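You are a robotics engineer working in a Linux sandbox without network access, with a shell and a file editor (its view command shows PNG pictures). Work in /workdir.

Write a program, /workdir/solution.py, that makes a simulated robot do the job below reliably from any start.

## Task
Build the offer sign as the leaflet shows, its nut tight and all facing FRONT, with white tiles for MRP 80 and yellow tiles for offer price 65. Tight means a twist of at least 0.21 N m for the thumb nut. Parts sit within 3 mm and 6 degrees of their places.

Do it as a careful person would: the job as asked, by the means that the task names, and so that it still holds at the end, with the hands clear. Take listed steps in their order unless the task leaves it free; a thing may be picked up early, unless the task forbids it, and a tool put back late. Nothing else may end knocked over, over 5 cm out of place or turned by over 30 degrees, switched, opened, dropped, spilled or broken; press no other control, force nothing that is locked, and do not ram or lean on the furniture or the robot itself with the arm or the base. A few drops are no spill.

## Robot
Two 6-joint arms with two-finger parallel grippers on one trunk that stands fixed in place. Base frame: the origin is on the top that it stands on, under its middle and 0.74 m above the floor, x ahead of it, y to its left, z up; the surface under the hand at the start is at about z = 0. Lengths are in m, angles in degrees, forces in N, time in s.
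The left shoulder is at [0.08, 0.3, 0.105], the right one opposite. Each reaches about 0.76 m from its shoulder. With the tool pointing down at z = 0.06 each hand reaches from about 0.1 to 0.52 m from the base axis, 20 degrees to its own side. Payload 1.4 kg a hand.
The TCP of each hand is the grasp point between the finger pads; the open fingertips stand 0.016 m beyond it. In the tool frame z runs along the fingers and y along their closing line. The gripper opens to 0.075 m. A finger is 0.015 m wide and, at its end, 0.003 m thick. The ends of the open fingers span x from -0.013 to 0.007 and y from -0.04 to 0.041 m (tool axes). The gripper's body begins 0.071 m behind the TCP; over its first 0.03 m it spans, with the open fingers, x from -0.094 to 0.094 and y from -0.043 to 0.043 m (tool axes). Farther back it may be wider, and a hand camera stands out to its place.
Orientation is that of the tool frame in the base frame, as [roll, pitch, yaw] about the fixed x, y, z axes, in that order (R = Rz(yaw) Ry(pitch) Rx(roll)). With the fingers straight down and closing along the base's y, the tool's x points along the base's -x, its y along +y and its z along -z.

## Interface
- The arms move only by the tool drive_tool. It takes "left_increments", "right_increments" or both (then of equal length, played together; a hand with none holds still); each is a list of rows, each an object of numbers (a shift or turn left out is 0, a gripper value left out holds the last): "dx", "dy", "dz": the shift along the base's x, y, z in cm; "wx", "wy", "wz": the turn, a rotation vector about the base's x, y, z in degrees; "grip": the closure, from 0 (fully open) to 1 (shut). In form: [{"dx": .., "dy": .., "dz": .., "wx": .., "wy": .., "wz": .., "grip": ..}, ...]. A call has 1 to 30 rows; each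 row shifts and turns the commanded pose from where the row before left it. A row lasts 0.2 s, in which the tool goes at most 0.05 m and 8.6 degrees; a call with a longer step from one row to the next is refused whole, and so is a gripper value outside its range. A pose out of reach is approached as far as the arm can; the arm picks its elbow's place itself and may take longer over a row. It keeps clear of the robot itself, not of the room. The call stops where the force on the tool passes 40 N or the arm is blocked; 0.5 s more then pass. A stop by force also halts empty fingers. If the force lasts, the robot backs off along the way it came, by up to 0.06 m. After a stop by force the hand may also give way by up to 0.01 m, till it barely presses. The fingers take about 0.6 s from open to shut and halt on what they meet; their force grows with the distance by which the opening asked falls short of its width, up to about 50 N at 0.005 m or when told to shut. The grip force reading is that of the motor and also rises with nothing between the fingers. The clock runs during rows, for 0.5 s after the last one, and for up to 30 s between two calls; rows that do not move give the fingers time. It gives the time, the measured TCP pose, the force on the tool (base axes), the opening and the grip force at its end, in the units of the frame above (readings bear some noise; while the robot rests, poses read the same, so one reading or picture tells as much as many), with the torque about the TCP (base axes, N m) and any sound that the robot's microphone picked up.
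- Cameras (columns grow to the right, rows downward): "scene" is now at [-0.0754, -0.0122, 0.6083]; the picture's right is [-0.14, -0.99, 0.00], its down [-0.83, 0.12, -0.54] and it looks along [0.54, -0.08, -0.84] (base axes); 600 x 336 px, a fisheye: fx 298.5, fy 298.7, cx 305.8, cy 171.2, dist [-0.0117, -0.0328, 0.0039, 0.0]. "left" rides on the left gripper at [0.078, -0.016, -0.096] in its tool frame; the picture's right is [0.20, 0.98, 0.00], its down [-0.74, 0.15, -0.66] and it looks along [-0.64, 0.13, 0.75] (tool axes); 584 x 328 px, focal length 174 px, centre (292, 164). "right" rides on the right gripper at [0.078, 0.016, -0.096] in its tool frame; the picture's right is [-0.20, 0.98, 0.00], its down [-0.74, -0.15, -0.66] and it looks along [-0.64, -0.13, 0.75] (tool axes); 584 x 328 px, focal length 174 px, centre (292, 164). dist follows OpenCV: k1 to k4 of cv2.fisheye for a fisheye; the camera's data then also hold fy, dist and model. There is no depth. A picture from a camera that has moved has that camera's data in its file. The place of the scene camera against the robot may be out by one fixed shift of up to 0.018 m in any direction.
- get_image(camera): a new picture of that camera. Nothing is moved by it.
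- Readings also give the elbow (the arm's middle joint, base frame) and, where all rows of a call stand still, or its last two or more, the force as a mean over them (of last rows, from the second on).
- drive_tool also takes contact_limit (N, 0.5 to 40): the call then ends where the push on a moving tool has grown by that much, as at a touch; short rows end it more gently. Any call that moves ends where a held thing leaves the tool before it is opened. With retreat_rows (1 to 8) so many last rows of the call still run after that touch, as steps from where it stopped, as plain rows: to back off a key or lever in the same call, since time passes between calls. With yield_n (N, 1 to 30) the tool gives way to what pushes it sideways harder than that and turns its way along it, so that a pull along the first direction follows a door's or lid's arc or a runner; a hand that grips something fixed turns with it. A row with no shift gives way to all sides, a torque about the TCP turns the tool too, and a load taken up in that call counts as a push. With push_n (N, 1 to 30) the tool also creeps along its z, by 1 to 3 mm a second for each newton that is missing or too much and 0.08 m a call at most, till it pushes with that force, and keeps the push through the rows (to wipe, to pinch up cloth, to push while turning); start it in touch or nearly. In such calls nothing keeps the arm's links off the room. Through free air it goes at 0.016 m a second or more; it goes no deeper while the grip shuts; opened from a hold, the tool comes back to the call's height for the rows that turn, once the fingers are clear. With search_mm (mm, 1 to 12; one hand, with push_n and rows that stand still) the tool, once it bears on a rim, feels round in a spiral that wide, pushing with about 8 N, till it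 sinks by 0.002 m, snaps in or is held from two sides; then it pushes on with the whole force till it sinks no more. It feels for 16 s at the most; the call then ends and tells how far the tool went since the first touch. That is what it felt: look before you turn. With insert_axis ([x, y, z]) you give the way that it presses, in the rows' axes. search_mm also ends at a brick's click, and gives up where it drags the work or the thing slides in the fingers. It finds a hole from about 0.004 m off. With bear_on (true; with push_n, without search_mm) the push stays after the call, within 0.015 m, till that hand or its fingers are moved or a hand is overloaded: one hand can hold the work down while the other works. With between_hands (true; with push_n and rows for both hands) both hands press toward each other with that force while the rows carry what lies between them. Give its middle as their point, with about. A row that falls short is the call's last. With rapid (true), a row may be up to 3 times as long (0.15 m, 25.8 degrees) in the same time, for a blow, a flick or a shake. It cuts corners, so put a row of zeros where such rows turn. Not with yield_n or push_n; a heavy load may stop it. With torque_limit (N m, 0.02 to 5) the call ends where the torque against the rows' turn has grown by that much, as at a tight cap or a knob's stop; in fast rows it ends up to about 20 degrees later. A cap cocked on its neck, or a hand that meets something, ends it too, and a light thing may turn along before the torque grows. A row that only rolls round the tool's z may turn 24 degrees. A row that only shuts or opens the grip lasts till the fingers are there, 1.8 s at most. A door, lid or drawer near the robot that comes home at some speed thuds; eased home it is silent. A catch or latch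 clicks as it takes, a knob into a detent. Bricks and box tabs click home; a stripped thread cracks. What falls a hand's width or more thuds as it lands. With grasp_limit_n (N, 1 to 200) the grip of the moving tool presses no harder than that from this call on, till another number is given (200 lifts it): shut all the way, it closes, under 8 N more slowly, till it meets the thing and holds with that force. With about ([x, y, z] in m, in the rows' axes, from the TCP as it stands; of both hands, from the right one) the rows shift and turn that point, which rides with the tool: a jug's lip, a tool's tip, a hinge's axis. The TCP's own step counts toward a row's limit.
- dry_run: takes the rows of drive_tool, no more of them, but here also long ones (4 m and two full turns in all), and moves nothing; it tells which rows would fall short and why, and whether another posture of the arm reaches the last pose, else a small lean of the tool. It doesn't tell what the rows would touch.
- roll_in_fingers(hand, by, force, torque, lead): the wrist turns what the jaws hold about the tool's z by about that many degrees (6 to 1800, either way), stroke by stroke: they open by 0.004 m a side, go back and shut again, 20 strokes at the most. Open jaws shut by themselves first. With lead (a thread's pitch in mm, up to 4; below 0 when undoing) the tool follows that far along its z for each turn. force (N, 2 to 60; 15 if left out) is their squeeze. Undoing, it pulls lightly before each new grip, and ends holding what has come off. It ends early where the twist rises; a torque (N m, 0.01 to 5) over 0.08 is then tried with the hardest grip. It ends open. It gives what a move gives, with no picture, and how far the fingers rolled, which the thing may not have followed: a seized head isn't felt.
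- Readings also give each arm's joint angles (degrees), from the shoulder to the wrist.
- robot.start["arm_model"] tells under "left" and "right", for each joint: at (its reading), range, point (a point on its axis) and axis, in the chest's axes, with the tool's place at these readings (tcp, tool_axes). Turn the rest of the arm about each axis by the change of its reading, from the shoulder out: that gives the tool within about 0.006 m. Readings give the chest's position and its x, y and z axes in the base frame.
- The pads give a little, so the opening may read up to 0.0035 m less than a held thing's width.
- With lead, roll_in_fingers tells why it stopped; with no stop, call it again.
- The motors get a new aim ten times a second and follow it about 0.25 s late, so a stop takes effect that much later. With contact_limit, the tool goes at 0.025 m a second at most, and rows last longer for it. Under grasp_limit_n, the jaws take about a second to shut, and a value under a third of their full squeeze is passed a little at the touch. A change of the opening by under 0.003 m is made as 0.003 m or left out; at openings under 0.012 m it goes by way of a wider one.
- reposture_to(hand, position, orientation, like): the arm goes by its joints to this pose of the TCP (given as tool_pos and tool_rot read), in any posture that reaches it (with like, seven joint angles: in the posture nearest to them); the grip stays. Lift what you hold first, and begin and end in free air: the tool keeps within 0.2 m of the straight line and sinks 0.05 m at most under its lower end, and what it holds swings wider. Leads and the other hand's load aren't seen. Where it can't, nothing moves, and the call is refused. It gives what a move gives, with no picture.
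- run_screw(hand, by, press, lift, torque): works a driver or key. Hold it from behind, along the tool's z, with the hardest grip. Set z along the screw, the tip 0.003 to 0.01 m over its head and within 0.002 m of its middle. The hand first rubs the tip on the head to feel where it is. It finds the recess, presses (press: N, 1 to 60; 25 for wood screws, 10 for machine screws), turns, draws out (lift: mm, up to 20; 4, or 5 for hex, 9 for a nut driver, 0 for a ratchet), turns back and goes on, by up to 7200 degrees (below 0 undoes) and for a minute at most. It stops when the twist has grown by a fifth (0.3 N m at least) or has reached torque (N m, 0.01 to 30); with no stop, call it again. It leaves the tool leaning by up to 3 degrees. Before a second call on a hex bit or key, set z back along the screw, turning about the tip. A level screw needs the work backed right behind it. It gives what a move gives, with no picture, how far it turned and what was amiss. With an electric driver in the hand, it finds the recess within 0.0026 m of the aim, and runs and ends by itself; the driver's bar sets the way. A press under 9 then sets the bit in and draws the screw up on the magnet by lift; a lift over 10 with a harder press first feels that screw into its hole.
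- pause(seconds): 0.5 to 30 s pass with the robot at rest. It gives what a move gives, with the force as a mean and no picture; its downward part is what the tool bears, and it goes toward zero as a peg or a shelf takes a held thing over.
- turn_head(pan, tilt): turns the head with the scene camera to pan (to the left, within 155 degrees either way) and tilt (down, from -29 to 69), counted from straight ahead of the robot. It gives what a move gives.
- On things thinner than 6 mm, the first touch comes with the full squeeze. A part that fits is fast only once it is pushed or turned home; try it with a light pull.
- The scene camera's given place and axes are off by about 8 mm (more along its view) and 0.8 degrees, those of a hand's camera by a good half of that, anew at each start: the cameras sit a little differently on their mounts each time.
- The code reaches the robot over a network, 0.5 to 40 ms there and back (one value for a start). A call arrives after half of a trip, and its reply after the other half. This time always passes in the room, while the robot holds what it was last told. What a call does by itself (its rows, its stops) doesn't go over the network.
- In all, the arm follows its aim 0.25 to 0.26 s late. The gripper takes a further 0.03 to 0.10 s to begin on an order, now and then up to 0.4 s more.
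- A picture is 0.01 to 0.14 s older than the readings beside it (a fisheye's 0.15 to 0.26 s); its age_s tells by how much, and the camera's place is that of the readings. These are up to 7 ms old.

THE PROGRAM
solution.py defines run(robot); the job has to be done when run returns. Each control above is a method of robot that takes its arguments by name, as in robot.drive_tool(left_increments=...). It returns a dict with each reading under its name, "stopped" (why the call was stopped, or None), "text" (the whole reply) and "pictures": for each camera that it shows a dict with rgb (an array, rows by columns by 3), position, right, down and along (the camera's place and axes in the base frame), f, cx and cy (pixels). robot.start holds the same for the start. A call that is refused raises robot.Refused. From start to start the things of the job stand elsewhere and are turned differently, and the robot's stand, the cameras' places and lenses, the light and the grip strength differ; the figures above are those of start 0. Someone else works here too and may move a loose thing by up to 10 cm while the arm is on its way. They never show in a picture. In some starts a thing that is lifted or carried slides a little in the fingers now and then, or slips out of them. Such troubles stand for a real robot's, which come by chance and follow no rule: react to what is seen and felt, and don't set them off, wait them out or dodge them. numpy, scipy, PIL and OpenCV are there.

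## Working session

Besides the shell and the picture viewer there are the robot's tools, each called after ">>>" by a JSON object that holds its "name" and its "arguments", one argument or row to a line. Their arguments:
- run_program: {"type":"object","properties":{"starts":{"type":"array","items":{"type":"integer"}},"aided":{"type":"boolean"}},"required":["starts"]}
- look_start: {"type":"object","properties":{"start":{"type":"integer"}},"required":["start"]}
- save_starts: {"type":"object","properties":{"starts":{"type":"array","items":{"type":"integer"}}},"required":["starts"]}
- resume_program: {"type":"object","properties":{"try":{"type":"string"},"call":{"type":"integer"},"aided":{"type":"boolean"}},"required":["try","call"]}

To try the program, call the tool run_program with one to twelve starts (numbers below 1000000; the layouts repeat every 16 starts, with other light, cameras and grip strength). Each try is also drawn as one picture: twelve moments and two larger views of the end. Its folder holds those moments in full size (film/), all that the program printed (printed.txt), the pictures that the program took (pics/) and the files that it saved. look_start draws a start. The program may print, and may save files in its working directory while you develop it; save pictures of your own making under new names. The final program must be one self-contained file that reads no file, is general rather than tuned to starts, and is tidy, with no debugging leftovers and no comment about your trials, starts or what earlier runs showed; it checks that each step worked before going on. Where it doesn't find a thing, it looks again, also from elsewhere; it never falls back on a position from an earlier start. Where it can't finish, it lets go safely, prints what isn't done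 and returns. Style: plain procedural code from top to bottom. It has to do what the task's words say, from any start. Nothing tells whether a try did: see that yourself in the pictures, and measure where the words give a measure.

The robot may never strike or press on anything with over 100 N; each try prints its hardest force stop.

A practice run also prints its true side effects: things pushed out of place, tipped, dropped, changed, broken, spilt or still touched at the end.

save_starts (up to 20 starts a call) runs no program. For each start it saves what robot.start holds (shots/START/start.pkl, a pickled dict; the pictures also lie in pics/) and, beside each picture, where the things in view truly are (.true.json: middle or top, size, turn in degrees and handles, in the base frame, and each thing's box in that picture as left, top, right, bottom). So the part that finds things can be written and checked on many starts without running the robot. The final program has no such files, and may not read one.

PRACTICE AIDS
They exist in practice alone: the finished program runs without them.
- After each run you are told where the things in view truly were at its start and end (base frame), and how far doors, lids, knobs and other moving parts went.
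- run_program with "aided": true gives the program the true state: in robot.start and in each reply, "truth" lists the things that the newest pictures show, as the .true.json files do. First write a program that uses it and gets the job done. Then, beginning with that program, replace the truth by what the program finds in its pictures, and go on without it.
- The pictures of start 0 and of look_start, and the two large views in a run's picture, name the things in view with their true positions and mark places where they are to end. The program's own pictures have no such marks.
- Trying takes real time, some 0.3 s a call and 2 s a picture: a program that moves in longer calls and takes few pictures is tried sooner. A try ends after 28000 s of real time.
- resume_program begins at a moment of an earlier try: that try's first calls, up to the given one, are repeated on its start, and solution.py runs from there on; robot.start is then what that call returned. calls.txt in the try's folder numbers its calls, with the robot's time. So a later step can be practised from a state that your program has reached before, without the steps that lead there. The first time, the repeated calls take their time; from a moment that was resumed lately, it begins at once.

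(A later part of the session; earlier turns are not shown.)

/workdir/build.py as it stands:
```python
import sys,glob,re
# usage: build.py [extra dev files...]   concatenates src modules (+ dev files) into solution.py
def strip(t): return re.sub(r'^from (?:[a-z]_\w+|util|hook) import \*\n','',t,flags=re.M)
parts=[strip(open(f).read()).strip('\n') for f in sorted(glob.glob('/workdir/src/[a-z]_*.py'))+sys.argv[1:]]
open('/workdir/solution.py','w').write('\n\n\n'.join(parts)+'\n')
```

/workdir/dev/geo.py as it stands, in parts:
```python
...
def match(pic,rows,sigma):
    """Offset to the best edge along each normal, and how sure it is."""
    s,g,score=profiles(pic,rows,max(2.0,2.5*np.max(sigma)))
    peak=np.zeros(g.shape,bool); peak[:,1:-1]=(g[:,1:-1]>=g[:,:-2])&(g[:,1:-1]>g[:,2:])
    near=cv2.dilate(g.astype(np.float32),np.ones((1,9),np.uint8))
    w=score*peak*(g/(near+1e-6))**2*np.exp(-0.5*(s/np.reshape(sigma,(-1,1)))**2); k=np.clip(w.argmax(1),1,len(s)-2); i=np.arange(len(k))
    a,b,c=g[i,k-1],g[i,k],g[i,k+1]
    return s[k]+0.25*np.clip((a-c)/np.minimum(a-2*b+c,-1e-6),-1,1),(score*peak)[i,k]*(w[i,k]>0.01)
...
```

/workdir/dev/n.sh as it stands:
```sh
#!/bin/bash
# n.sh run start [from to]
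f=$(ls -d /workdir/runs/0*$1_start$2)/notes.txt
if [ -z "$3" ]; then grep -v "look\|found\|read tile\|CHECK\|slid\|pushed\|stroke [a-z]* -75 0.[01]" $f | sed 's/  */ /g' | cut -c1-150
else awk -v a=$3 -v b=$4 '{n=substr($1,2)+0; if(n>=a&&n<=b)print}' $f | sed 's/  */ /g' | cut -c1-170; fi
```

```bash
cd /workdir/dev && ./n.sh 34 72 | sed -n 41,64p | cut -c1-160; for s in 50 51 10 65 66 67 68 69 70 71 72 73; do echo -n "$s: "; ./n.sh 34 $s | grep -E "PUSH|SLIDE" | awk '{printf "%s",substr($3,1,1)}'; echo -n " slide yaw: "; ./n.sh 34 $s | grep -A1 SLIDE | grep "foot foot" | sed 's/.* \(\S*\) *\]$/\1/' | tr '\n' ' '; echo; done
```

```text
#357 433s PUSH left [ 41.7 71.4 20. 0. 0. -30. ] [ -5.1 -26.2 0. -0. 0. -22. ]
#391 454s foot foot err [-12.5 2.4 0. 0.1] [ 0.4 2.3 0. -0. -0. 6.1]
#394 458s SLIDE left [ 0. 0. 82. 0. 0. -15.] [240. 20. 0. 0. -0. -41.9]
#417 470s foot foot err [-12.2 2.2 0. 0.1] [ 2.5 -1.6 -0. -0. 0. 3. ]
#420 474s PUSH left [ 47.5 69.2 20. 0. 0. -15. ] [-16.4 -45. 0. 0. 0. -40. ]
#452 493s foot foot err [-12.5 2.4 0. 0.4] [-0.5 2.6 0. 0. 0. 6.3]
#455 498s site 2 [177.8 -45.1 0. 0. 0. -72.6] 0.497 2.54 []
#455 500s SLIDE right [ 0. 0. 82. 0. 0. 135.] [177.8 -45.1 0. -0. -0. -72.6]
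#476 514s foot foot err [-12.4 2.6 0. -0.1] [ 0.5 0.7 -0. -0. 0. -0.5]
#479 519s site 0 [178.6 -45.4 0. -0. 0. -73.1] 0.00377 2.05 []
#479 521s PICK rail right 1 [ 0. 0. 22.5 0. -14. 0. ]
#491 530s lifted right F=[-12.3 -7.4 -4.3] T=[0.06, -0.05, -0.04] w=28.0
#500 540s set down rail err [-12.8 2.2 0. -0.1]
#503 543s PICK column left 1 [ 0. 0. 45. -24.7 10.2 133.2]
#513 551s lifted left F=[ 0.1 0.6 -4.2] T=[-0.07, -0.08, -0.03] w=23.4
#533 572s lined column [ 0.3 0.7 -1.7 0.4 0.7 0.3] err [-13. 2.7 1.3 -0. ]
#542 579s lined column [ 0.4 -0.2 -1.1 0.3 0.4 -0.2] err [-12.8 2.4 0.9 -0. ]
#543 581s dip left [-0.1 -0.4 -4.6 0.1 1. -0.3] F=[-2.9 4.9 -3.2] T=[-0.11, 0.02, -0.03] w=23.4
#545 583s lower left -13.6 [ -0.5 -0.2 -15.1 0.1 0.7 -0.2] F=[ 4.1 -5.2 2.6] T=[0.04, -0.03, 0.04] w=23.4
#546 584s lower left -24.1 [ -0.8 -0.1 -26.6 0.2 0.6 -0.1] F=[ 4.8 -6.6 2.2] T=[0.06, -0.01, -0.03] w=23.4
#547 585s lower left -51.6 [ -0.3 0.2 -51.7 0.1 0.4 -0.2] F=[ 3.3 -5.4 1.5] T=[0.14, -0.02, 0.07] w=23.4
#548 587s lower left -76.7 [ -0.5 0.5 -75.8 0.1 0.4 -0.1] F=[-0.8 -0.6 2.3] T=[0.12, -0.03, -0.04] w=23.4
#549 588s lower left -101 [ -0.5 0.8 -100.3 0.1 0.4 0.1] F=[-0.4 -0.6 2.2] T=[0.06, -0.04, -0.01] w=23.4
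#550 589s lower left -123 [ -0.3 0. -119.9 -0.3 0.4 0.1] F=[-0.3 -0.6 3.7] T=[0.13, -0.09, 0.05] w=23.4
50: PPP slide yaw: 
51: PP slide yaw: 
10: S slide yaw: 0.5 
65:  slide yaw: 
66: PP slide yaw: 
67: PPSS slide yaw: -26.6 -1.4 
68: PPS slide yaw: -2.1 
69: PPPSS slide yaw: -8.8 -0.4 
70: PPPS slide yaw: -1.2 
71: PPPP slide yaw: 
72: PPPPSSSPSPSPSPS slide yaw:  8.4 15.9 17.1 11.7  -0.5 
73: PPPSS slide yaw: -4.1  
```

```bash
cd /workdir && cat src/n_build.py
```

```text
from m_site import *
# ---------------------------------------------------------------- fitting a part into its seat

LINED_UP = {"rail": spread_of(0.35, 0.35, 1.2, 1.2, 1.2, 0.6), "header": spread_of(0.4, 0.4, 1.2, 1.2, 0.4, 0.15),
            "column": spread_of(0.35, 0.35, 1.2, 1.2, 1.2, 20), "nut": spread_of(0.35, 0.35, 1.2, 1.2, 1.2, 20),
            "white": spread_of(0.4, 0.4, 1.2, 1.2, 1.2, 1), "yellow": spread_of(0.4, 0.4, 1.2, 1.2, 1.2, 1)}
SLIDES = ((0.3, 0.3), (2, 3), (6, 10), (15, 25))  # of a part in the fingers: millimetres and degrees


def tips_of(name):
    """The points of a part that have to enter."""
    return np.outer((-LEG_X, LEG_X) if name == "header" else (0,), X)


def heights_over(s, name, pose):
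    return apply(inverse(pose) @ pose_of(s, name), tips_of(name))[:, 2]


def shoulder_way(s, name):
    """Twist of a held part, in its own frame, and the rise of its tips, for a turn of the shoulder."""
    thing = s.things[name]
    way = adjoint(inverse(thing.pose)) @ joint_twists(thing.parent, s.arms[thing.parent].q)[:, 1]
    return way, way[2] + np.cross(way[3:], tips_of(name))[:, 2]


def post_observer(s, name, mouth, depth, shunned):
    """Brings the other hand's camera to where it sees the part and its seat across the holding hand's view.

    Lines of sight near the shunned ones count for little. Gives the cameras to work with.
    """
    hand = parent_of(s, name)
    along = sight_of(s, hand, mouth)
    points = skin_of(s, name)
    spots = np.vstack([points[::len(points) // 12 + 1], apply(mouth, np.repeat(tips_of(name), 6, 0))])
    coming = [(label, raised(pose, height), solids) for label, pose, solids in hand_bodies(s, hand)
              for height in (0.05, -depth / 2, -depth - 0.015)]

    def across(sight):
        fresh = np.prod([ramp(sight @ old, 1.05, 0.3) for old in shunned[-2:]], axis=0)
        return fresh * np.linalg.norm(np.cross(sight, along), axis=1) * from_aside(sight) * ramp(-sight[:, 2], 0, 0.45)

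    if go_to_view(s, [OTHER[hand]], spots, across, coming) is None:
        return [hand]
    shunned.append(sight_of(s, OTHER[hand], mouth))
    return [hand, OTHER[hand]]


def sight_of(s, hand, pose):
    line = (pose - pose_of(s, hand + " camera"))[:3, 3]
    return line / np.linalg.norm(line)


def see_in_hand(s, name, parent, cameras, wanted, slides):
    """Looks how a held part lies to its seat; gives the number of cameras that show it well.

    Till that is the number wanted, more and more slide in the fingers is allowed for.
    """
    for distance, angle in slides:
        allow_for_slide(s, name, distance, angle)
        fits = [look(s, camera).fits for camera in cameras]
        count = sum(fits_well(fit[name]) for fit in fits)
        if count >= wanted:
            break
    seats = [fit[parent] for fit in fits if fit[parent] is not None]
    if seats and max(fit.share for fit in seats) < 0.3:
        raise Setback(f"the {parent} isn't where it was")
    return count


def line_up(s, name, parent, mouth, cameras, wanted):
    """Sets the part just over the mouth, where a dip of the shoulder alone takes it in; tells whether it shows there."""
    def goal():
        way, rises = shoulder_way(s, name)
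        return pose_of(s, parent) @ mouth @ from_twist(0.003 * way / rises.max())

    thing = s.things[name]
    move_part(s, name, raised(goal(), 0.002), pace=0.5, rest=2)
    for attempt in range(5):
        if settle(s, thing.parent, goal(), thing.pose, LINED_UP[thing.kind]) > 9:
            raise Setback(f"something keeps the {name} from its seat")
        if attempt == 4 or not wanted:
            break
        wanted = see_in_hand(s, name, parent, cameras, wanted, SLIDES[:3])
        off = to_twist(inverse(goal()) @ pose_of(s, name))
        note("lined", name, off, s)
        if attempt and (np.abs(off) < 1.3 * LINED_UP[thing.kind]).all():
            break
    return wanted > 0


def dip(s, name, mouth, depth):
    """Lowers a part by the shoulder alone: while the other joints stick, it keeps its line."""
    hand = parent_of(s, name)
    arm, sink = s.arms[hand], (-(heights_over(s, name, mouth) + depth) / shoulder_way(s, name)[1]).max()
    shoulder = np.eye(6)[1] * (sink + arm.sticks[1, 1] - arm.sticks[:, 1].mean())
    drive(s, hand, [arm.q + arm.sticks.mean(0) + share * shoulder for share in (0.4, 0.6, 0.8, 1)], rest=3)
    note("dip", hand, inverse(mouth) @ pose_of(s, name), s)


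def lower(s, name, mouth, depth):
    """Lets a part that has entered down till it is on its seat or catches."""
    while heights_over(s, name, mouth).max() > -depth + 0.0015:
        height = heights_over(s, name, mouth).mean()
        aim = max(height - (0.009 if height > -0.02 else 0.025), -depth - 0.003)
        move_part(s, name, raised(mouth, aim), pace=0.3, rest=3)
        note("lower", parent_of(s, name), aim * 1e3, inverse(mouth) @ pose_of(s, name), s)
        if height - heights_over(s, name, mouth).mean() < max(0.3 * (height - aim), MM):
            return


def confirm(s, name, cameras):
    """Makes sure that a part shows where it has been put; if it doesn't, it counts as lost."""
    if any([fits_well(look(s, camera).fits[name]) for camera in cameras]):
        return
    for weigh in (from_aside, from_above):
        if fits_well(inspect(s, skin_of(s, name), weigh).fits[name]):
            return
    forget(s, name)
    raise Setback(f"the {name} isn't where it was put")


def insert(s, name, parent, seat):
    """Takes a held part into its seat and lets go of it. Where it catches on the way, it is lined up there anew."""
    def mouth():
        return pose_of(s, parent) @ raised(seat, depth)

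    hand, depth, ledge, shunned, shows = parent_of(s, name), RIMS[parent] - seat[2, 3], 0.0, [], False
    park(s, OTHER[hand])
    carry_to(s, name, raised(mouth(), 0.018))
    see_in_hand(s, name, parent, [hand], 1, SLIDES[1:3])
    for attempt in range(6):
        if attempt % 3 == 0 or not shows:
            cameras = post_observer(s, name, mouth(), depth, shunned)
            count = see_in_hand(s, name, parent, cameras, 1, SLIDES[1:])
        if attempt == 0 and (name == "header" or count < len(cameras) and name != "nut"):
            cameras = post_observer(s, name, mouth(), depth, shunned)
            count = see_in_hand(s, name, parent, cameras, 1, SLIDES[1:])
        shows = line_up(s, name, parent, raised(seat, depth + ledge), cameras, max(count, 1))
        checkpoint(s, f"{name[-3:].strip()}{attempt}".replace(" ", ""))
        if shows or attempt > 1:
            dip(s, name, raised(mouth(), ledge), min(0.0042 if name == "header" else 0.0055, depth + ledge))
            allow_for_slide(s, name, 1.5, 1.5)
            look(s, cameras[-1])
        if heights_over(s, name, mouth()).max() < ledge - 0.002:
            lower(s, name, mouth(), depth)
        heights = heights_over(s, name, mouth())
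        if heights.max() < -depth + (0.015 if name == "column" else 0.003):
            break
        note("NOT IN", name, heights * 1e3)
        ledge = heights.max() if heights.max() < -0.008 and attempt % 3 < 2 else 0.0
        move_part(s, name, raised(pose_of(s, name), ledge + 0.007 - heights.min()), pace=0.3)
    else:
        raise Setback(f"the {name} doesn't go in")
    let_go(s, name, parent, seat, spread_of(0.5, 0.5, 2, 2.5 if parent == "rail" else 1, 0.7, 1.5 * (name not in ROUND)))
    loosen(s, "foot", spread_of(0.5, 0.5, 0, 0, 0, 0.4))
    confirm(s, name, cameras[::-1])
    note("placed", name, inverse(seat) @ s.things[name].pose, s)


def is_seated(s, name, parent, seat):
    """The rail's turn about the rod is left to be set when the nut is on."""
    if parent_of(s, name) != parent:
        return False
    off = to_twist(inverse(seat) @ s.things[name].pose)
    return (np.abs(off) < spread_of(2.5, 2.5, 2.2, 2.2 if name == "header" else 5, 3, 3 if parent == "rail" else 360)).all()


def clear_the_way(s, steps):
    """Gets the foot, and the parts of the next two steps, to where they can be worked with."""
    if parent_of(s, "rail") != "foot" and not foot_is_placed(s):
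        locate(s, *LOOSE)
        if not s.rail_checked:
            check_rail_front(s)
            park(s, *HANDS)
        place_foot(s, steps)
    for k, (name, parent, seat) in enumerate(steps[:2]):
        if parent_of(s, name) == "table" and name in LOOSE:
            if name == "rail" and not s.rail_checked:
                check_rail_front(s)
            later = as_built(s, pose_of(s, "foot"), steps[:k])
            if needs_detour(later, name, station(later, parent, seat)):
                set_aside(s, name, later, station(later, parent, seat))
                locate(s, name)


def mount(s, steps):
    """Does the first of the steps: fetches the part and seats it. After a setback a loose part is taken anew."""
    name, parent, seat = steps[0]
    for held in (held_by(s, hand) for hand in HANDS):
        if held in LOOSE:
            put_down(s, held)
    if parent_of(s, name) not in HANDS:
        locate(s, "foot", name)
        if is_seated(s, name, parent, seat):
            return
        clear_the_way(s, steps)
        carry = best_carry(s, name, station_of(s, name), station(s, parent, seat))
        if carry is None:
            raise Setback(f"no hand can take the {name} to its seat")
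        pick(s, name, carry)
    insert(s, name, parent, seat)
    if not is_seated(s, name, parent, seat):
        raise Setback(f"the {name} doesn't sit right")


# ---------------------------------------------------------------- the nut

NUT_PITCH = 0.00125
SNUG, TIGHT = 0.22, 0.52  # readings of the twist; about 0.1 N m of them is the wrist's own friction
SQUARE = 1.2 * DEG  # the most by which the rail may be turned against the foot


def fingertip_height(s, hand):
    tips = FINGER_TIP + [0, s.arms[hand].width / 2, 0]
    return apply(pose_of(s, hand), np.vstack([tips, tips * [1, -1, 1]]))[:, 2].min()


def reach_for_nut(s):
    """Brings the open fingers round the nut on the rod; gives the hand, and the sag that it has to allow for."""
    nut = pose_of(s, "nut")
    approach(s, "nut", screwing_hand(nut), inverse(nut) @ screwing_poses(nut, STROKE), 0.04, HOLDS["nut"].opening)
    return SimpleNamespace(hand=screwing_hand(nut), sag=0.0)


def turn_nut(s, grip, angles, force, limit):
    """One stroke through the angles, with the fingertips clear of the rail, or till the twist has reached the limit.

    Gives the twist. Fingers that roll off the nut show that it is snug.
    """
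    def way(start, end):
        steps = np.linspace(start, end, int(abs(end - start) / (6 * DEG)) + 2)[1:]
        return within_reach(s, hand, screwing_poses(raised(pose_of(s, "nut"), grip.sag), steps))

    hand, nut = grip.hand, s.things["nut"]
    follow_freely(s, hand, way(-s.arms[hand].q[5], angles[0]))
    for _ in range(3):
        low = pose_of(s, "nut")[2, 3] + FINGERTIP_RISE - fingertip_height(s, hand)
        grip.sag = np.clip(grip.sag + 0.7 * low, -0.003, 0.006)
        if abs(low) < 0.0015:
            break
        follow(s, hand, way(angles[0], angles[0]), rest=2)
    grasp(s, "nut", hand, force)
    for start, end in zip(angles, angles[1:]):
        try:
            follow(s, hand, way(start, end), rest=2)
        except Setback:
            if s.arms[hand].width > 0.029:
                raise
        twist = abs(s.reading[hand + "_ft_torque"][2]) if s.arms[hand].width > 0.029 else SNUG
        if twist >= limit or s.arms[hand].width <= 0.029:
            break
    note("stroke", hand, end / DEG, twist, s, (fingertip_height(s, hand) - pose_of(s, "nut")[2, 3]) * 1e3, grip.sag * 1e3)
    nut.pose[2, 3] = max(nut.pose[2, 3] + NUT_PITCH * (end - angles[0]) / (2 * np.pi), NUT_SEAT)
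    relax(s, hand)
    set_opening(s, hand, 0.046)
    return twist


def find_rail_turn(s):
    """Seeks the rail at all angles to which the nut may have dragged it, and enters it there."""
    park(s, *HANDS)
    pic, yaws = look(s, "scene"), yaw_of(s.things["rail"].pose) + np.arange(-130, 46) * DEG
    points = apply(turn(2, yaws), face_points(np.linspace(-0.13, 0.13, 27), 0, NUT_SEAT - 0.004))
    red = sample(pic.maps[..., RED], project(pic, apply(relative(s, "foot", pic.camera)[0], points))).mean(1)
    yaw = yaws[ndimage.uniform_filter1d(red, 15).argmax()]
    enter(s, "rail", "foot", shift(0, 0, RAIL_SEAT) @ turn(2, yaw), spread_of(0.5, 0.5, 0.3, 0.3, 0.3, 3))
    note("rail turn", yaw / DEG, red.max())
    if not fits_well(fit_picture(s, pic, ["rail"])["rail"]):
        raise Setback("the rail can't be made out on the rod")


def leave_nut(s, grip):
    """Draws the hand up, and looks how high the nut sits and how the rail is turned."""
    enter(s, "nut", "foot", s.things["nut"].pose, spread_of(0.2, 0.2, 2, 0.3, 0.3, 0))
    loosen(s, "foot", spread_of(1, 1, 0, 0, 0, 1.5))
    loosen(s, "rail", spread_of(0, 0, 0, 0, 0, 2))
    line_to(s, grip.hand, raised(pose_of(s, grip.hand), 0.035), pace=0.6, rest=2)
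    if in_doubt("rail", look(s, grip.hand).fits["rail"]):
        find_rail_turn(s)
    inspect(s, skin_of(s, "nut"), from_aside)
    note("nut", "nut", s.things["nut"].pose, s.things["rail"].pose, s)


def rail_is_square(s):
    return abs(yaw_of(s.things["rail"].pose)) < SQUARE


def square_rail(s):
    """Turns the rail about the rod to face the foot's front, having slackened the nut."""
    if s.things["nut"].pose[2, 3] < NUT_SEAT + 0.002:
        grip, s.nut_snug = reach_for_nut(s), False
        turn_nut(s, grip, np.array([-STROKE, STROKE]), 200, np.inf)
        leave_nut(s, grip)
    for _ in range(5):
        if rail_is_square(s):
            return
        hand, end = take_for_drag(s, "rail", pose_of(s, "rail") @ turn(2, -yaw_of(s.things["rail"].pose)))
        hold = relative(s, hand, "rail")[0]
        follow(s, hand, within_reach(s, hand, level_path(pose_of(s, "rail"), end)[1:] @ hold), pace=0.3, rest=2)
        settle(s, hand, end, inverse(hold), spread_of(1, 1, 2, 2, 2, 0.4))
        let_go_of_rail(s)
        look(s, hand)
        note("squared", "rail", s.things["rail"].pose, s)
    raise Setback("the rail doesn't get square")


def let_go_of_rail(s):
    yaw = yaw_of(relative(s, "rail", "foot")[0])
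    let_go(s, "rail", "foot", shift(0, 0, RAIL_SEAT) @ turn(2, yaw), spread_of(0.5, 0.5, 0.3, 0.3, 0.3, 3))


def tighten_nut(s):
    """Runs the nut down in a light grip, then draws it tight in the hardest one."""
    if not rail_is_square(s):
        square_rail(s)
    grip = reach_for_nut(s)
    for _ in range(22):
        s.nut_snug = s.nut_snug or turn_nut(s, grip, np.linspace(STROKE, -STROKE, 4), 20, SNUG) >= SNUG
    tight = any(turn_nut(s, grip, np.arange(40, -41, -4) * DEG, 200, TIGHT) >= TIGHT for _ in range(3))
    leave_nut(s, grip)
    if not tight or s.things["nut"].pose[2, 3] > NUT_SEAT + 0.002:
        s.nut_snug = False
        raise Setback("the nut isn't tight on the rail")
    if not rail_is_square(s):
        raise Setback("the rail has turned with the nut")


# ---------------------------------------------------------------- the job


def recover(s):
    """Frees both hands from whatever they are at; a carried part stays in the fingers."""
    for hand, arm in s.arms.items():
        if held_by(s, hand) == "foot":
            let_go_of_foot(s)
        if held_by(s, hand) == "rail" and parent_of(s, "nut") == "foot":
            let_go_of_rail(s)
        if not held_by(s, hand) and arm.width < 0.033:
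            set_opening(s, hand, arm.width + 0.02)
        for _ in range(5):
            cramped = arm_room(s, hand, arm.q, arm.width, obstacles(s, HANDS), load_of(s, hand)) < 0.008
            if cramped and pose_of(s, hand)[2, 3] < 0.27:
                line_to(s, hand, raised(pose_of(s, hand), 0.03), pace=0.4)


def persist(s, action, *arguments):
    """Does an action, and after a setback of any kind does it again."""
    for attempt in range(8):
        try:
            if attempt:
                recover(s)
            return action(s, *arguments)
        except Exception as setback:
            print(f"Setback: {setback}")
            note("SETBACK", setback, "" if isinstance(setback, Setback) else __import__("traceback").format_exc())
    raise Setback("the setbacks don't end")


def check_sign(s, steps):
    """Looks at the finished sign, and seats anew whatever has shifted in the rail."""
    for name, _, _ in steps[3:]:
        loosen(s, name, spread_of(0.3, 0.3, 1, 1, 0.3, 0.3))
    loosen(s, "rail", spread_of(0, 0, 0, 0, 0, 1))
    loosen(s, "foot", spread_of(1, 1, 0, 0, 0, 1))
    across = pose_of(s, "rail")[:3, 1]
    pic = inspect(s, np.vstack([skin_of(s, name)[::15] for name, _, _ in steps]), lambda sight: np.abs(sight @ across))
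    note("final", *[inverse(seat) @ s.things[name].pose for name, _, seat in steps[1:]])
    if not fits_well(pic.fits["rail"]) or not fits_well(pic.fits["header"]):
        raise Setback("the sign can't be made out")
    if abs(yaw_of(s.things["rail"].pose)) > 4 * SQUARE:
        raise Setback("the rail has turned")
    for step in steps[3:]:
        if not is_seated(s, *step):
            mount(s, [step])


def clear_hands(s):
    recover(s)
    for hand in HANDS:
        if held_by(s, hand):
            put_down(s, held_by(s, hand))
    park(s, *HANDS)


def build(s):
    persist(s, rouse)
    persist(s, survey)
    tiles = persist(s, read_tiles, PRICES)
    steps = [("column", "foot", shift(0, 0, FOOT_TOP)), ("rail", "foot", shift(0, 0, RAIL_SEAT)),
             ("nut", "foot", shift(0, 0, THREAD_START))]
    steps += [(name, "rail", shift(x, 0, SLOT_FLOOR)) for name, x in zip(tiles, SLOT_X)]
    steps += [("header", "rail", shift(0, 0, SLOT_FLOOR))]
    for k, job in enumerate(JOBS):
        checkpoint(s, f"step{k}")
        persist(s, mount, steps[k:])
        if job == "nut":
            persist(s, tighten_nut)
        s.jobs.remove(job)
    persist(s, check_sign, steps)


def run(robot):
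    s = dev_state(robot)
    try:
        build(s)
        print("The sign is built.")
    except Setback:
        print("Not done:", ", ".join(s.jobs) or "the last check of the sign")
    with suppress(Setback):
        persist(s, clear_hands)
```

```bash
cd /workdir/dev && cat > t27.py <<'EOF'
import glob,re,sys,collections,numpy as np
out=collections.defaultdict(list)
for f in sorted(glob.glob('/workdir/runs/03[1-9]_start*/notes.txt')+glob.glob('/workdir/runs/04*_start*/notes.txt')):
    run=f.split('/')[-2]
    if int(run[:3])<int(sys.argv[1]): continue
    cur=None
    for l in open(f):
        m=re.match(r'#(\d+) \S+ (PICK (tile \d|\w+) (\w+)|SLIDE (\w+)|PUSH (\w+))',l)
        if m: cur=[(m[3] or 'foot').replace('ile ',''),m[4] or m[5] or m[6],0]; continue
        m=re.match(r'#(\d+) \S+ look (\w+) (.*)',l)
        if m and cur and m[2]==cur[1]:
            sh=re.search(r'\b'+cur[0][:4]+r':([\d.]+)',m[3]); k=cur[0] if cur[0][0]!='t' else 'white' if cur[0][1]<'3' else 'yellow'
            out[k,cur[2]].append((float(sh[1]) if sh else 9,f'{int(run[:3])}/{run[9:]}:{m[1]}')); cur[2]+=1
            if cur[2]==2: cur=None
        if 'SETBACK' in l or 'lifted' in l: cur=None
for k in sorted(out):
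    v=sorted(out[k]); print(k,len(v),'none',sum(a==9 for a,_ in v),'med %.2f'%np.median([a for a,_ in v if a<9]),' '.join(f'{b}={a}' for a,b in v[:5]))
EOF
python t27.py 31; cat ../src/k_seek.py
```

```text
from j_plan import *
# ---------------------------------------------------------------- keeping track of the table

OVERVIEWS = np.array([[-50, -10, 97, 83, 0, 0], [-20, -8, 93, 82, 15, 35]]) * DEG  # postures of the left arm


def differs(a, b, distance, angle):
    return np.linalg.norm((a - b)[:3, 3]) > distance or abs(wrap(yaw_of(a) - yaw_of(b))) > angle


def catch_up(s, pic, name):
    """Seeks a loose part near its last place, and enters it anew if it has been moved; tells whether it has."""
    fit = find(s, pic, name, pose_of(s, name))
    if fit is None or likeness(s, pic, name, fit) < 0.6:
        return False
    move = inverse(pose_of(s, name)) @ pose_of(s, pic.camera) @ fit.view
    turned = {"foot": np.abs(yaw_of(move)), "rail": np.abs(wrap(2 * yaw_of(move))) / 2}.get(name, 0)
    if np.linalg.norm(move[:3, 3]) < 0.007 and turned < 3 * DEG:
        return False
    enter_found(s, pic, name, fit)
    note("moved", name, move)
    return True


def in_doubt(name, fit):
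    return fit is not None and (fit.share < (0.5 if name in ROUND else 0.7) or name == "rail" and fit.lengthwise < 0.4)


def look(s, camera):
    """Takes a picture into the estimate; gives it, with the fits of the parts and the names of those that have moved."""
    pic = prepare(s, camera, s.robot.get_image(camera=camera)["pictures"][camera])
    if camera in HANDS and s.arms[camera].width > 0.03 and not held_by(s, camera):
        fit_fingers(s, pic, camera)
    pic.fits = fit_together(s, pic, camera) if camera in HANDS else fit_picture(s, pic, ("rack", "stand") + LOOSE)
    pic.doubtful = [name for name in LOOSE if parent_of(s, name) == "table" and in_doubt(name, pic.fits[name])]
    pic.moved = [name for name in pic.doubtful if camera == "scene" and catch_up(s, pic, name)]
    pic.fits.update(fit_picture(s, pic, pic.moved))
    note(s, pic)
    return pic


def find_missing(s, pic):
    for name in ("rack", "stand") + LOOSE:
        fit = None if name in s.things else find(s, pic, name, s.last_seen.get(name))
        if fit is not None:
            enter_found(s, pic, name, fit)
            note("found", name, round(likeness(s, pic, name, fit), 2), s)


def check_table(s):
    """Looks over the whole table with both arms out of the way."""
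    park(s, *HANDS)
    pic = look(s, "scene")
    find_missing(s, pic)
    map_clutter(s, pic)


def inspect(s, spots, weigh, keep_clear=()):
    """Looks at the spots with the hand that sees them best; gives the picture."""
    park(s, *HANDS)
    hand = go_to_view(s, HANDS, spots, weigh, keep_clear)
    if hand is None:
        raise Setback("no hand gets a view")
    return look(s, hand)


def make_sure(s, name):
    """Finds a small part anew from close by; what was taken for it from afar may be something else."""
    points = skin_of(s, name)
    pic, pose = inspect(s, points, from_above), s.things.pop(name).pose
    fit = find(s, pic, name, pose)
    if fit is None:
        s.lookalikes.append(points.mean(0))
    else:
        enter_found(s, pic, name, fit)


def locate(s, *names):
    """Makes sure that the parts' places are known; what the head doesn't see, the hands search for."""
    check_table(s)
    patches = [np.array([x, y, 0]) for x in (0.13, 0.3, 0.47) for y in (0, -0.18, 0.18, -0.38, 0.38)]
    unknown = [("unknown", np.eye(4), [box(0.3, 1, 1.4, 0, 0.11)])]
    for name in names:
        near = s.last_seen.get(name, shift(0.2, 0, 0))[:3, 3]
        for patch in sorted(patches, key=lambda patch: np.linalg.norm(patch - near)):
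            if name not in s.things:
                find_missing(s, inspect(s, patch + np.c_[rectangle(0, 0, 0.14, 0.14), np.zeros(4)], from_above, unknown))
            if name in s.things and lies(pose_of(s, name)):
                make_sure(s, name)
            if name in s.things:
                break
        else:
            raise Setback(f"the {name} is nowhere to be seen")


def from_above(sight):
    return -sight[:, 2]


def from_aside(sight):
    return np.hypot(sight[:, 0], sight[:, 1])


def rouse(s):
    """Lifts the arms out of the head's view and finds the parts from there."""
    for hand in HANDS:
        follow_freely(s, hand, [np.array([0, 5, 70, 65, 0, 0]) * DEG, PARKED[hand]])
    s.robot.turn_head(pan=0, tilt=60)
    picture = s.robot.get_image(camera="scene")["pictures"]["scene"]
    enter(s, "scene camera", "table", given_eye(picture), spread_of(10, 10, 14, 0.8, 0.8, 0.8))
    pic = prepare(s, "scene", picture)
    find_missing(s, pic)
    fit_picture(s, pic, ("rack", "stand") + LOOSE)
    map_clutter(s, pic)


def survey(s):
    """Gets to know each arm's errors from a few looks of its own, and makes sure of all parts."""
    shown = set()
    for hand in HANDS:
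        park(s, OTHER[hand])
        for posture in OVERVIEWS:
            if try_travel(s, hand, posture * np.array([SIDE[hand], 1, 1, 1, SIDE[hand], SIDE[hand]])):
                pic = look(s, hand)
                shown |= {name for name in pic.fits if fits_well(pic.fits[name])}
                find_missing(s, pic)
                map_clutter(s, look(s, "scene"))
    locate(s, "rack", "stand", *LOOSE)
    for name in ROUND:
        if name not in shown and not fits_well(inspect(s, skin_of(s, name), from_above).fits[name]):
            s.lookalikes.append(s.things.pop(name).pose[:3, 3])
            raise Setback(f"what was taken for the {name} is something else")


# ---------------------------------------------------------------- reading the print

# The tiles' digits as 12 rows of 8 dots, a byte a row.
GLYPHS = {digit: np.unpackbits(np.frombuffer(bytes.fromhex(dots), np.uint8)) for digit, dots in (
    ("0", "3c7e666666666666667e7e3c"), ("3", "3c7e66660e1c0e06667e7e3c"), ("5", "7e7e60607e7e0606667e7e3c"),
    ("6", "3c7e6660607e7e66667e7e3c"), ("7", "7e7e0e0e0c1c183838383870"), ("8", "3c7e66667e3c7e66667e7e3c"))}


def face_points(x, y, z):
    return np.stack(np.meshgrid(x, y, z), -1).transpose(2, 0, 1, 3).reshape(-1, 3)


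def colours_at(s, pic, name, points):
    """Colours of points on a part, and which of them show."""
    points = apply(relative(s, name, pic.camera)[0], points)
    return sample(pic.rgb, project(pic, points[None]))[0], unhidden(pic, all_bodies(s), name, pose_of(s, pic.camera), points)


def read_tiles(s, wanted):
    """Reads the digits in the rack; gives the names of the tiles with the wanted colours and digits."""
    dots, tiles = face_points((np.arange(8) - 3.5) * 0.00275, -0.006, 0.0565 - np.arange(12) * 0.003), {}
    for _ in range(3):
        unread, inward = [name for name in TILES if name not in tiles.values()], pose_of(s, "rack")[:3, 1]
        spots = np.vstack([apply(pose_of(s, name), dots[[0, 7, -8, -1]]) for name in unread or TILES])
        pic = inspect(s, spots, lambda sight: np.maximum(sight @ inward, 0))
        for name in unread:
            colours, shows = colours_at(s, pic, name, dots)
            if shows.mean() > 0.75:
                match, digit = max((-np.corrcoef(colours[shows, 1], glyph[shows])[0, 1], digit) for digit, glyph in GLYPHS.items())
                note("read", name, digit, match)
                if match > 0.7:
                    tiles[s.things[name].kind, digit] = name
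        if all(tile in tiles for tile in wanted):
            return [tiles[tile] for tile in wanted]
    raise Setback("the digits can't be read")


def check_rail_front(s):
    """Looks at a long side of the rail: only its front bears white lettering."""
    across = pose_of(s, "rail")[:3, 1]
    spots = apply(pose_of(s, "rail"), face_points(np.linspace(-0.11, 0.11, 6), (-0.014, 0.014), 0.017))
    pic = inspect(s, spots, lambda sight: np.abs(sight @ across))
    side, pale = np.sign(inverse(relative(s, "rail", pic.camera)[0])[1, 3]), []
    for x in (np.r_[-0.086:-0.06:0.002, 0.036:0.11:0.002], np.r_[-0.125:-0.095:0.004, -0.05:0.025:0.004]):
        colours, shows = colours_at(s, pic, "rail", face_points(-side * x, side * 0.014, np.r_[0.011:0.024:0.002]))
        pale.append((colours[shows, 1] > 0.55 * colours[shows, 0]).mean() if shows.mean() > 0.3 else np.nan)
    lettering, plain = pale
    note("rail front", side, lettering, plain)
    if not (fits_well(pic.fits["rail"]) and plain < 0.08 and (lettering < 0.05 or lettering > 0.2)):
        raise Setback("the rail's lettering can't be made out")
    if (lettering > 0.2) != (side < 0):
        turn_round(s, "rail")
    s.rail_checked = True
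```

```bash
cd /workdir/dev && head -c 600 ../runs/034_start71/notes.txt | head -3; grep -m3 PICK ../runs/034_start71/notes.txt | cat -A | cut -c1-100; cat n.sh
```

```text
#6 8s found rack 0.86 err None
#6 9s found stand 0.96 err None
#6 13s found foot 0.73 err [1.6 1.7 0.  0.9]
#39 101s PICK nut left 1 [  0.    0.   19.5   0.    0.  -45. ]$
#189 259s PICK rail right 1 [  0.    0.   22.5   0.  -28.    0. ]$
#201 274s PICK rail left 0.409 [ 0.   0.  22.5  0.   7.   0. ]$
#!/bin/bash
# n.sh run start [from to]
f=$(ls -d /workdir/runs/0*$1_start$2)/notes.txt
if [ -z "$3" ]; then grep -v "look\|found\|read tile\|CHECK\|slid\|pushed\|stroke [a-z]* -75 0.[01]" $f | sed 's/  */ /g' | cut -c1-150
else awk -v a=$3 -v b=$4 '{n=substr($1,2)+0; if(n>=a&&n<=b)print}' $f | sed 's/  */ /g' | cut -c1-170; fi
```

```bash
cd /workdir/dev && sed -i 's/for l in open(f):/for l in [re.sub(" +"," ",x) for x in open(f)]:/' t27.py && python t27.py 31; grep -m2 "look" ../runs/034_start71/notes.txt
```

```text
('column', 0) 77 none 0 med 0.95 32/50:216=0.08 32/50:236=0.14 32/50:206=0.2 32/50:226=0.23 32/50:246=0.23
('column', 1) 77 none 0 med 0.95 32/50:248=0.14 32/50:208=0.17 32/50:238=0.17 33/55:405=0.2 32/50:228=0.23
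('foot', 0) 179 none 0 med 0.98 33/57:175=0.51 33/57:224=0.51 34/69:66=0.53 34/73:43=0.64 33/57:274=0.65
('foot', 1) 177 none 0 med 0.95 33/57:277=0.46 34/69:69=0.48 33/57:227=0.5 33/57:178=0.51 33/57:203=0.58
('header', 0) 35 none 0 med 0.78 31/6:1087=0.0 31/6:1047=0.01 31/6:1055=0.01 31/6:1095=0.01 31/6:1079=0.02
('header', 1) 35 none 0 med 0.60 31/6:1088=0.0 31/6:1048=0.01 31/6:1056=0.01 31/6:1080=0.02 31/6:1096=0.02
('nut', 0) 68 none 0 med 1.00 31/37:348=0.0 32/44:297=0.32 34/69:467=0.36 34/69:444=0.38 34/69:398=0.4
('nut', 1) 67 none 0 med 0.79 34/69:388=0.21 34/69:424=0.21 34/69:457=0.21 34/69:411=0.28 32/44:299=0.32
('rail', 0) 99 none 0 med 0.96 31/38:287=0.0 32/44:426=0.0 33/53:193=0.0 33/63:320=0.0 34/71:193=0.0
('rail', 1) 91 none 0 med 0.97 33/62:317=0.05 33/60:485=0.11 33/53:241=0.13 33/57:445=0.14 33/57:458=0.14
('white', 0) 56 none 0 med 0.93 31/42:473=0.81 31/43:425=0.81 32/37:662=0.81 32/46:556=0.81 34/66:433=0.82
('white', 1) 56 none 0 med 0.92 31/6:867=0.0 32/44:745=0.24 31/38:580=0.32 34/70:518=0.37 34/67:511=0.45
('yellow', 0) 54 none 0 med 0.84 31/6:963=0.68 31/43:512=0.71 32/48:504=0.72 34/72:897=0.72 31/42:511=0.74
('yellow', 1) 54 none 0 med 0.91 34/71:828=0.42 32/45:596=0.67 31/42:513=0.69 34/70:660=0.71 34/72:899=0.73
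#9 22s    look left  foot:0.97 rail:0.99 rack:0.89 stan:0.97 head:0.84 nut:1.00 colu:1.00 t0:0.83 t1:0.70 t2:0.94
#10 24s    look scene rack:0.97 stan:0.74 foot:0.84 rail:0.84 nut:1.00 colu:0.95
```

```bash
cd /workdir/dev && python t27.py 32 | grep -E "header|white|foot" ; cd .. && python build.py dev/hook.py
```

```text
('foot', 0) 150 none 0 med 0.98 33/57:175=0.51 33/57:224=0.51 34/69:66=0.53 34/73:43=0.64 33/57:274=0.65
('foot', 1) 149 none 0 med 0.94 33/57:277=0.46 34/69:69=0.48 33/57:227=0.5 33/57:178=0.51 33/57:203=0.58
('header', 0) 22 none 0 med 0.81 34/10:548=0.75 34/73:806=0.76 34/65:514=0.77 34/66:691=0.77 34/67:689=0.77
('header', 1) 22 none 0 med 0.60 34/65:516=0.34 34/73:808=0.38 32/39:779=0.43 34/10:550=0.48 34/50:652=0.51
('white', 0) 42 none 0 med 0.92 32/37:662=0.81 32/46:556=0.81 34/66:433=0.82 34/73:583=0.82 32/48:414=0.83
('white', 1) 42 none 0 med 0.93 32/44:745=0.24 34/70:518=0.37 34/67:511=0.45 34/10:373=0.47 34/68:435=0.49
```

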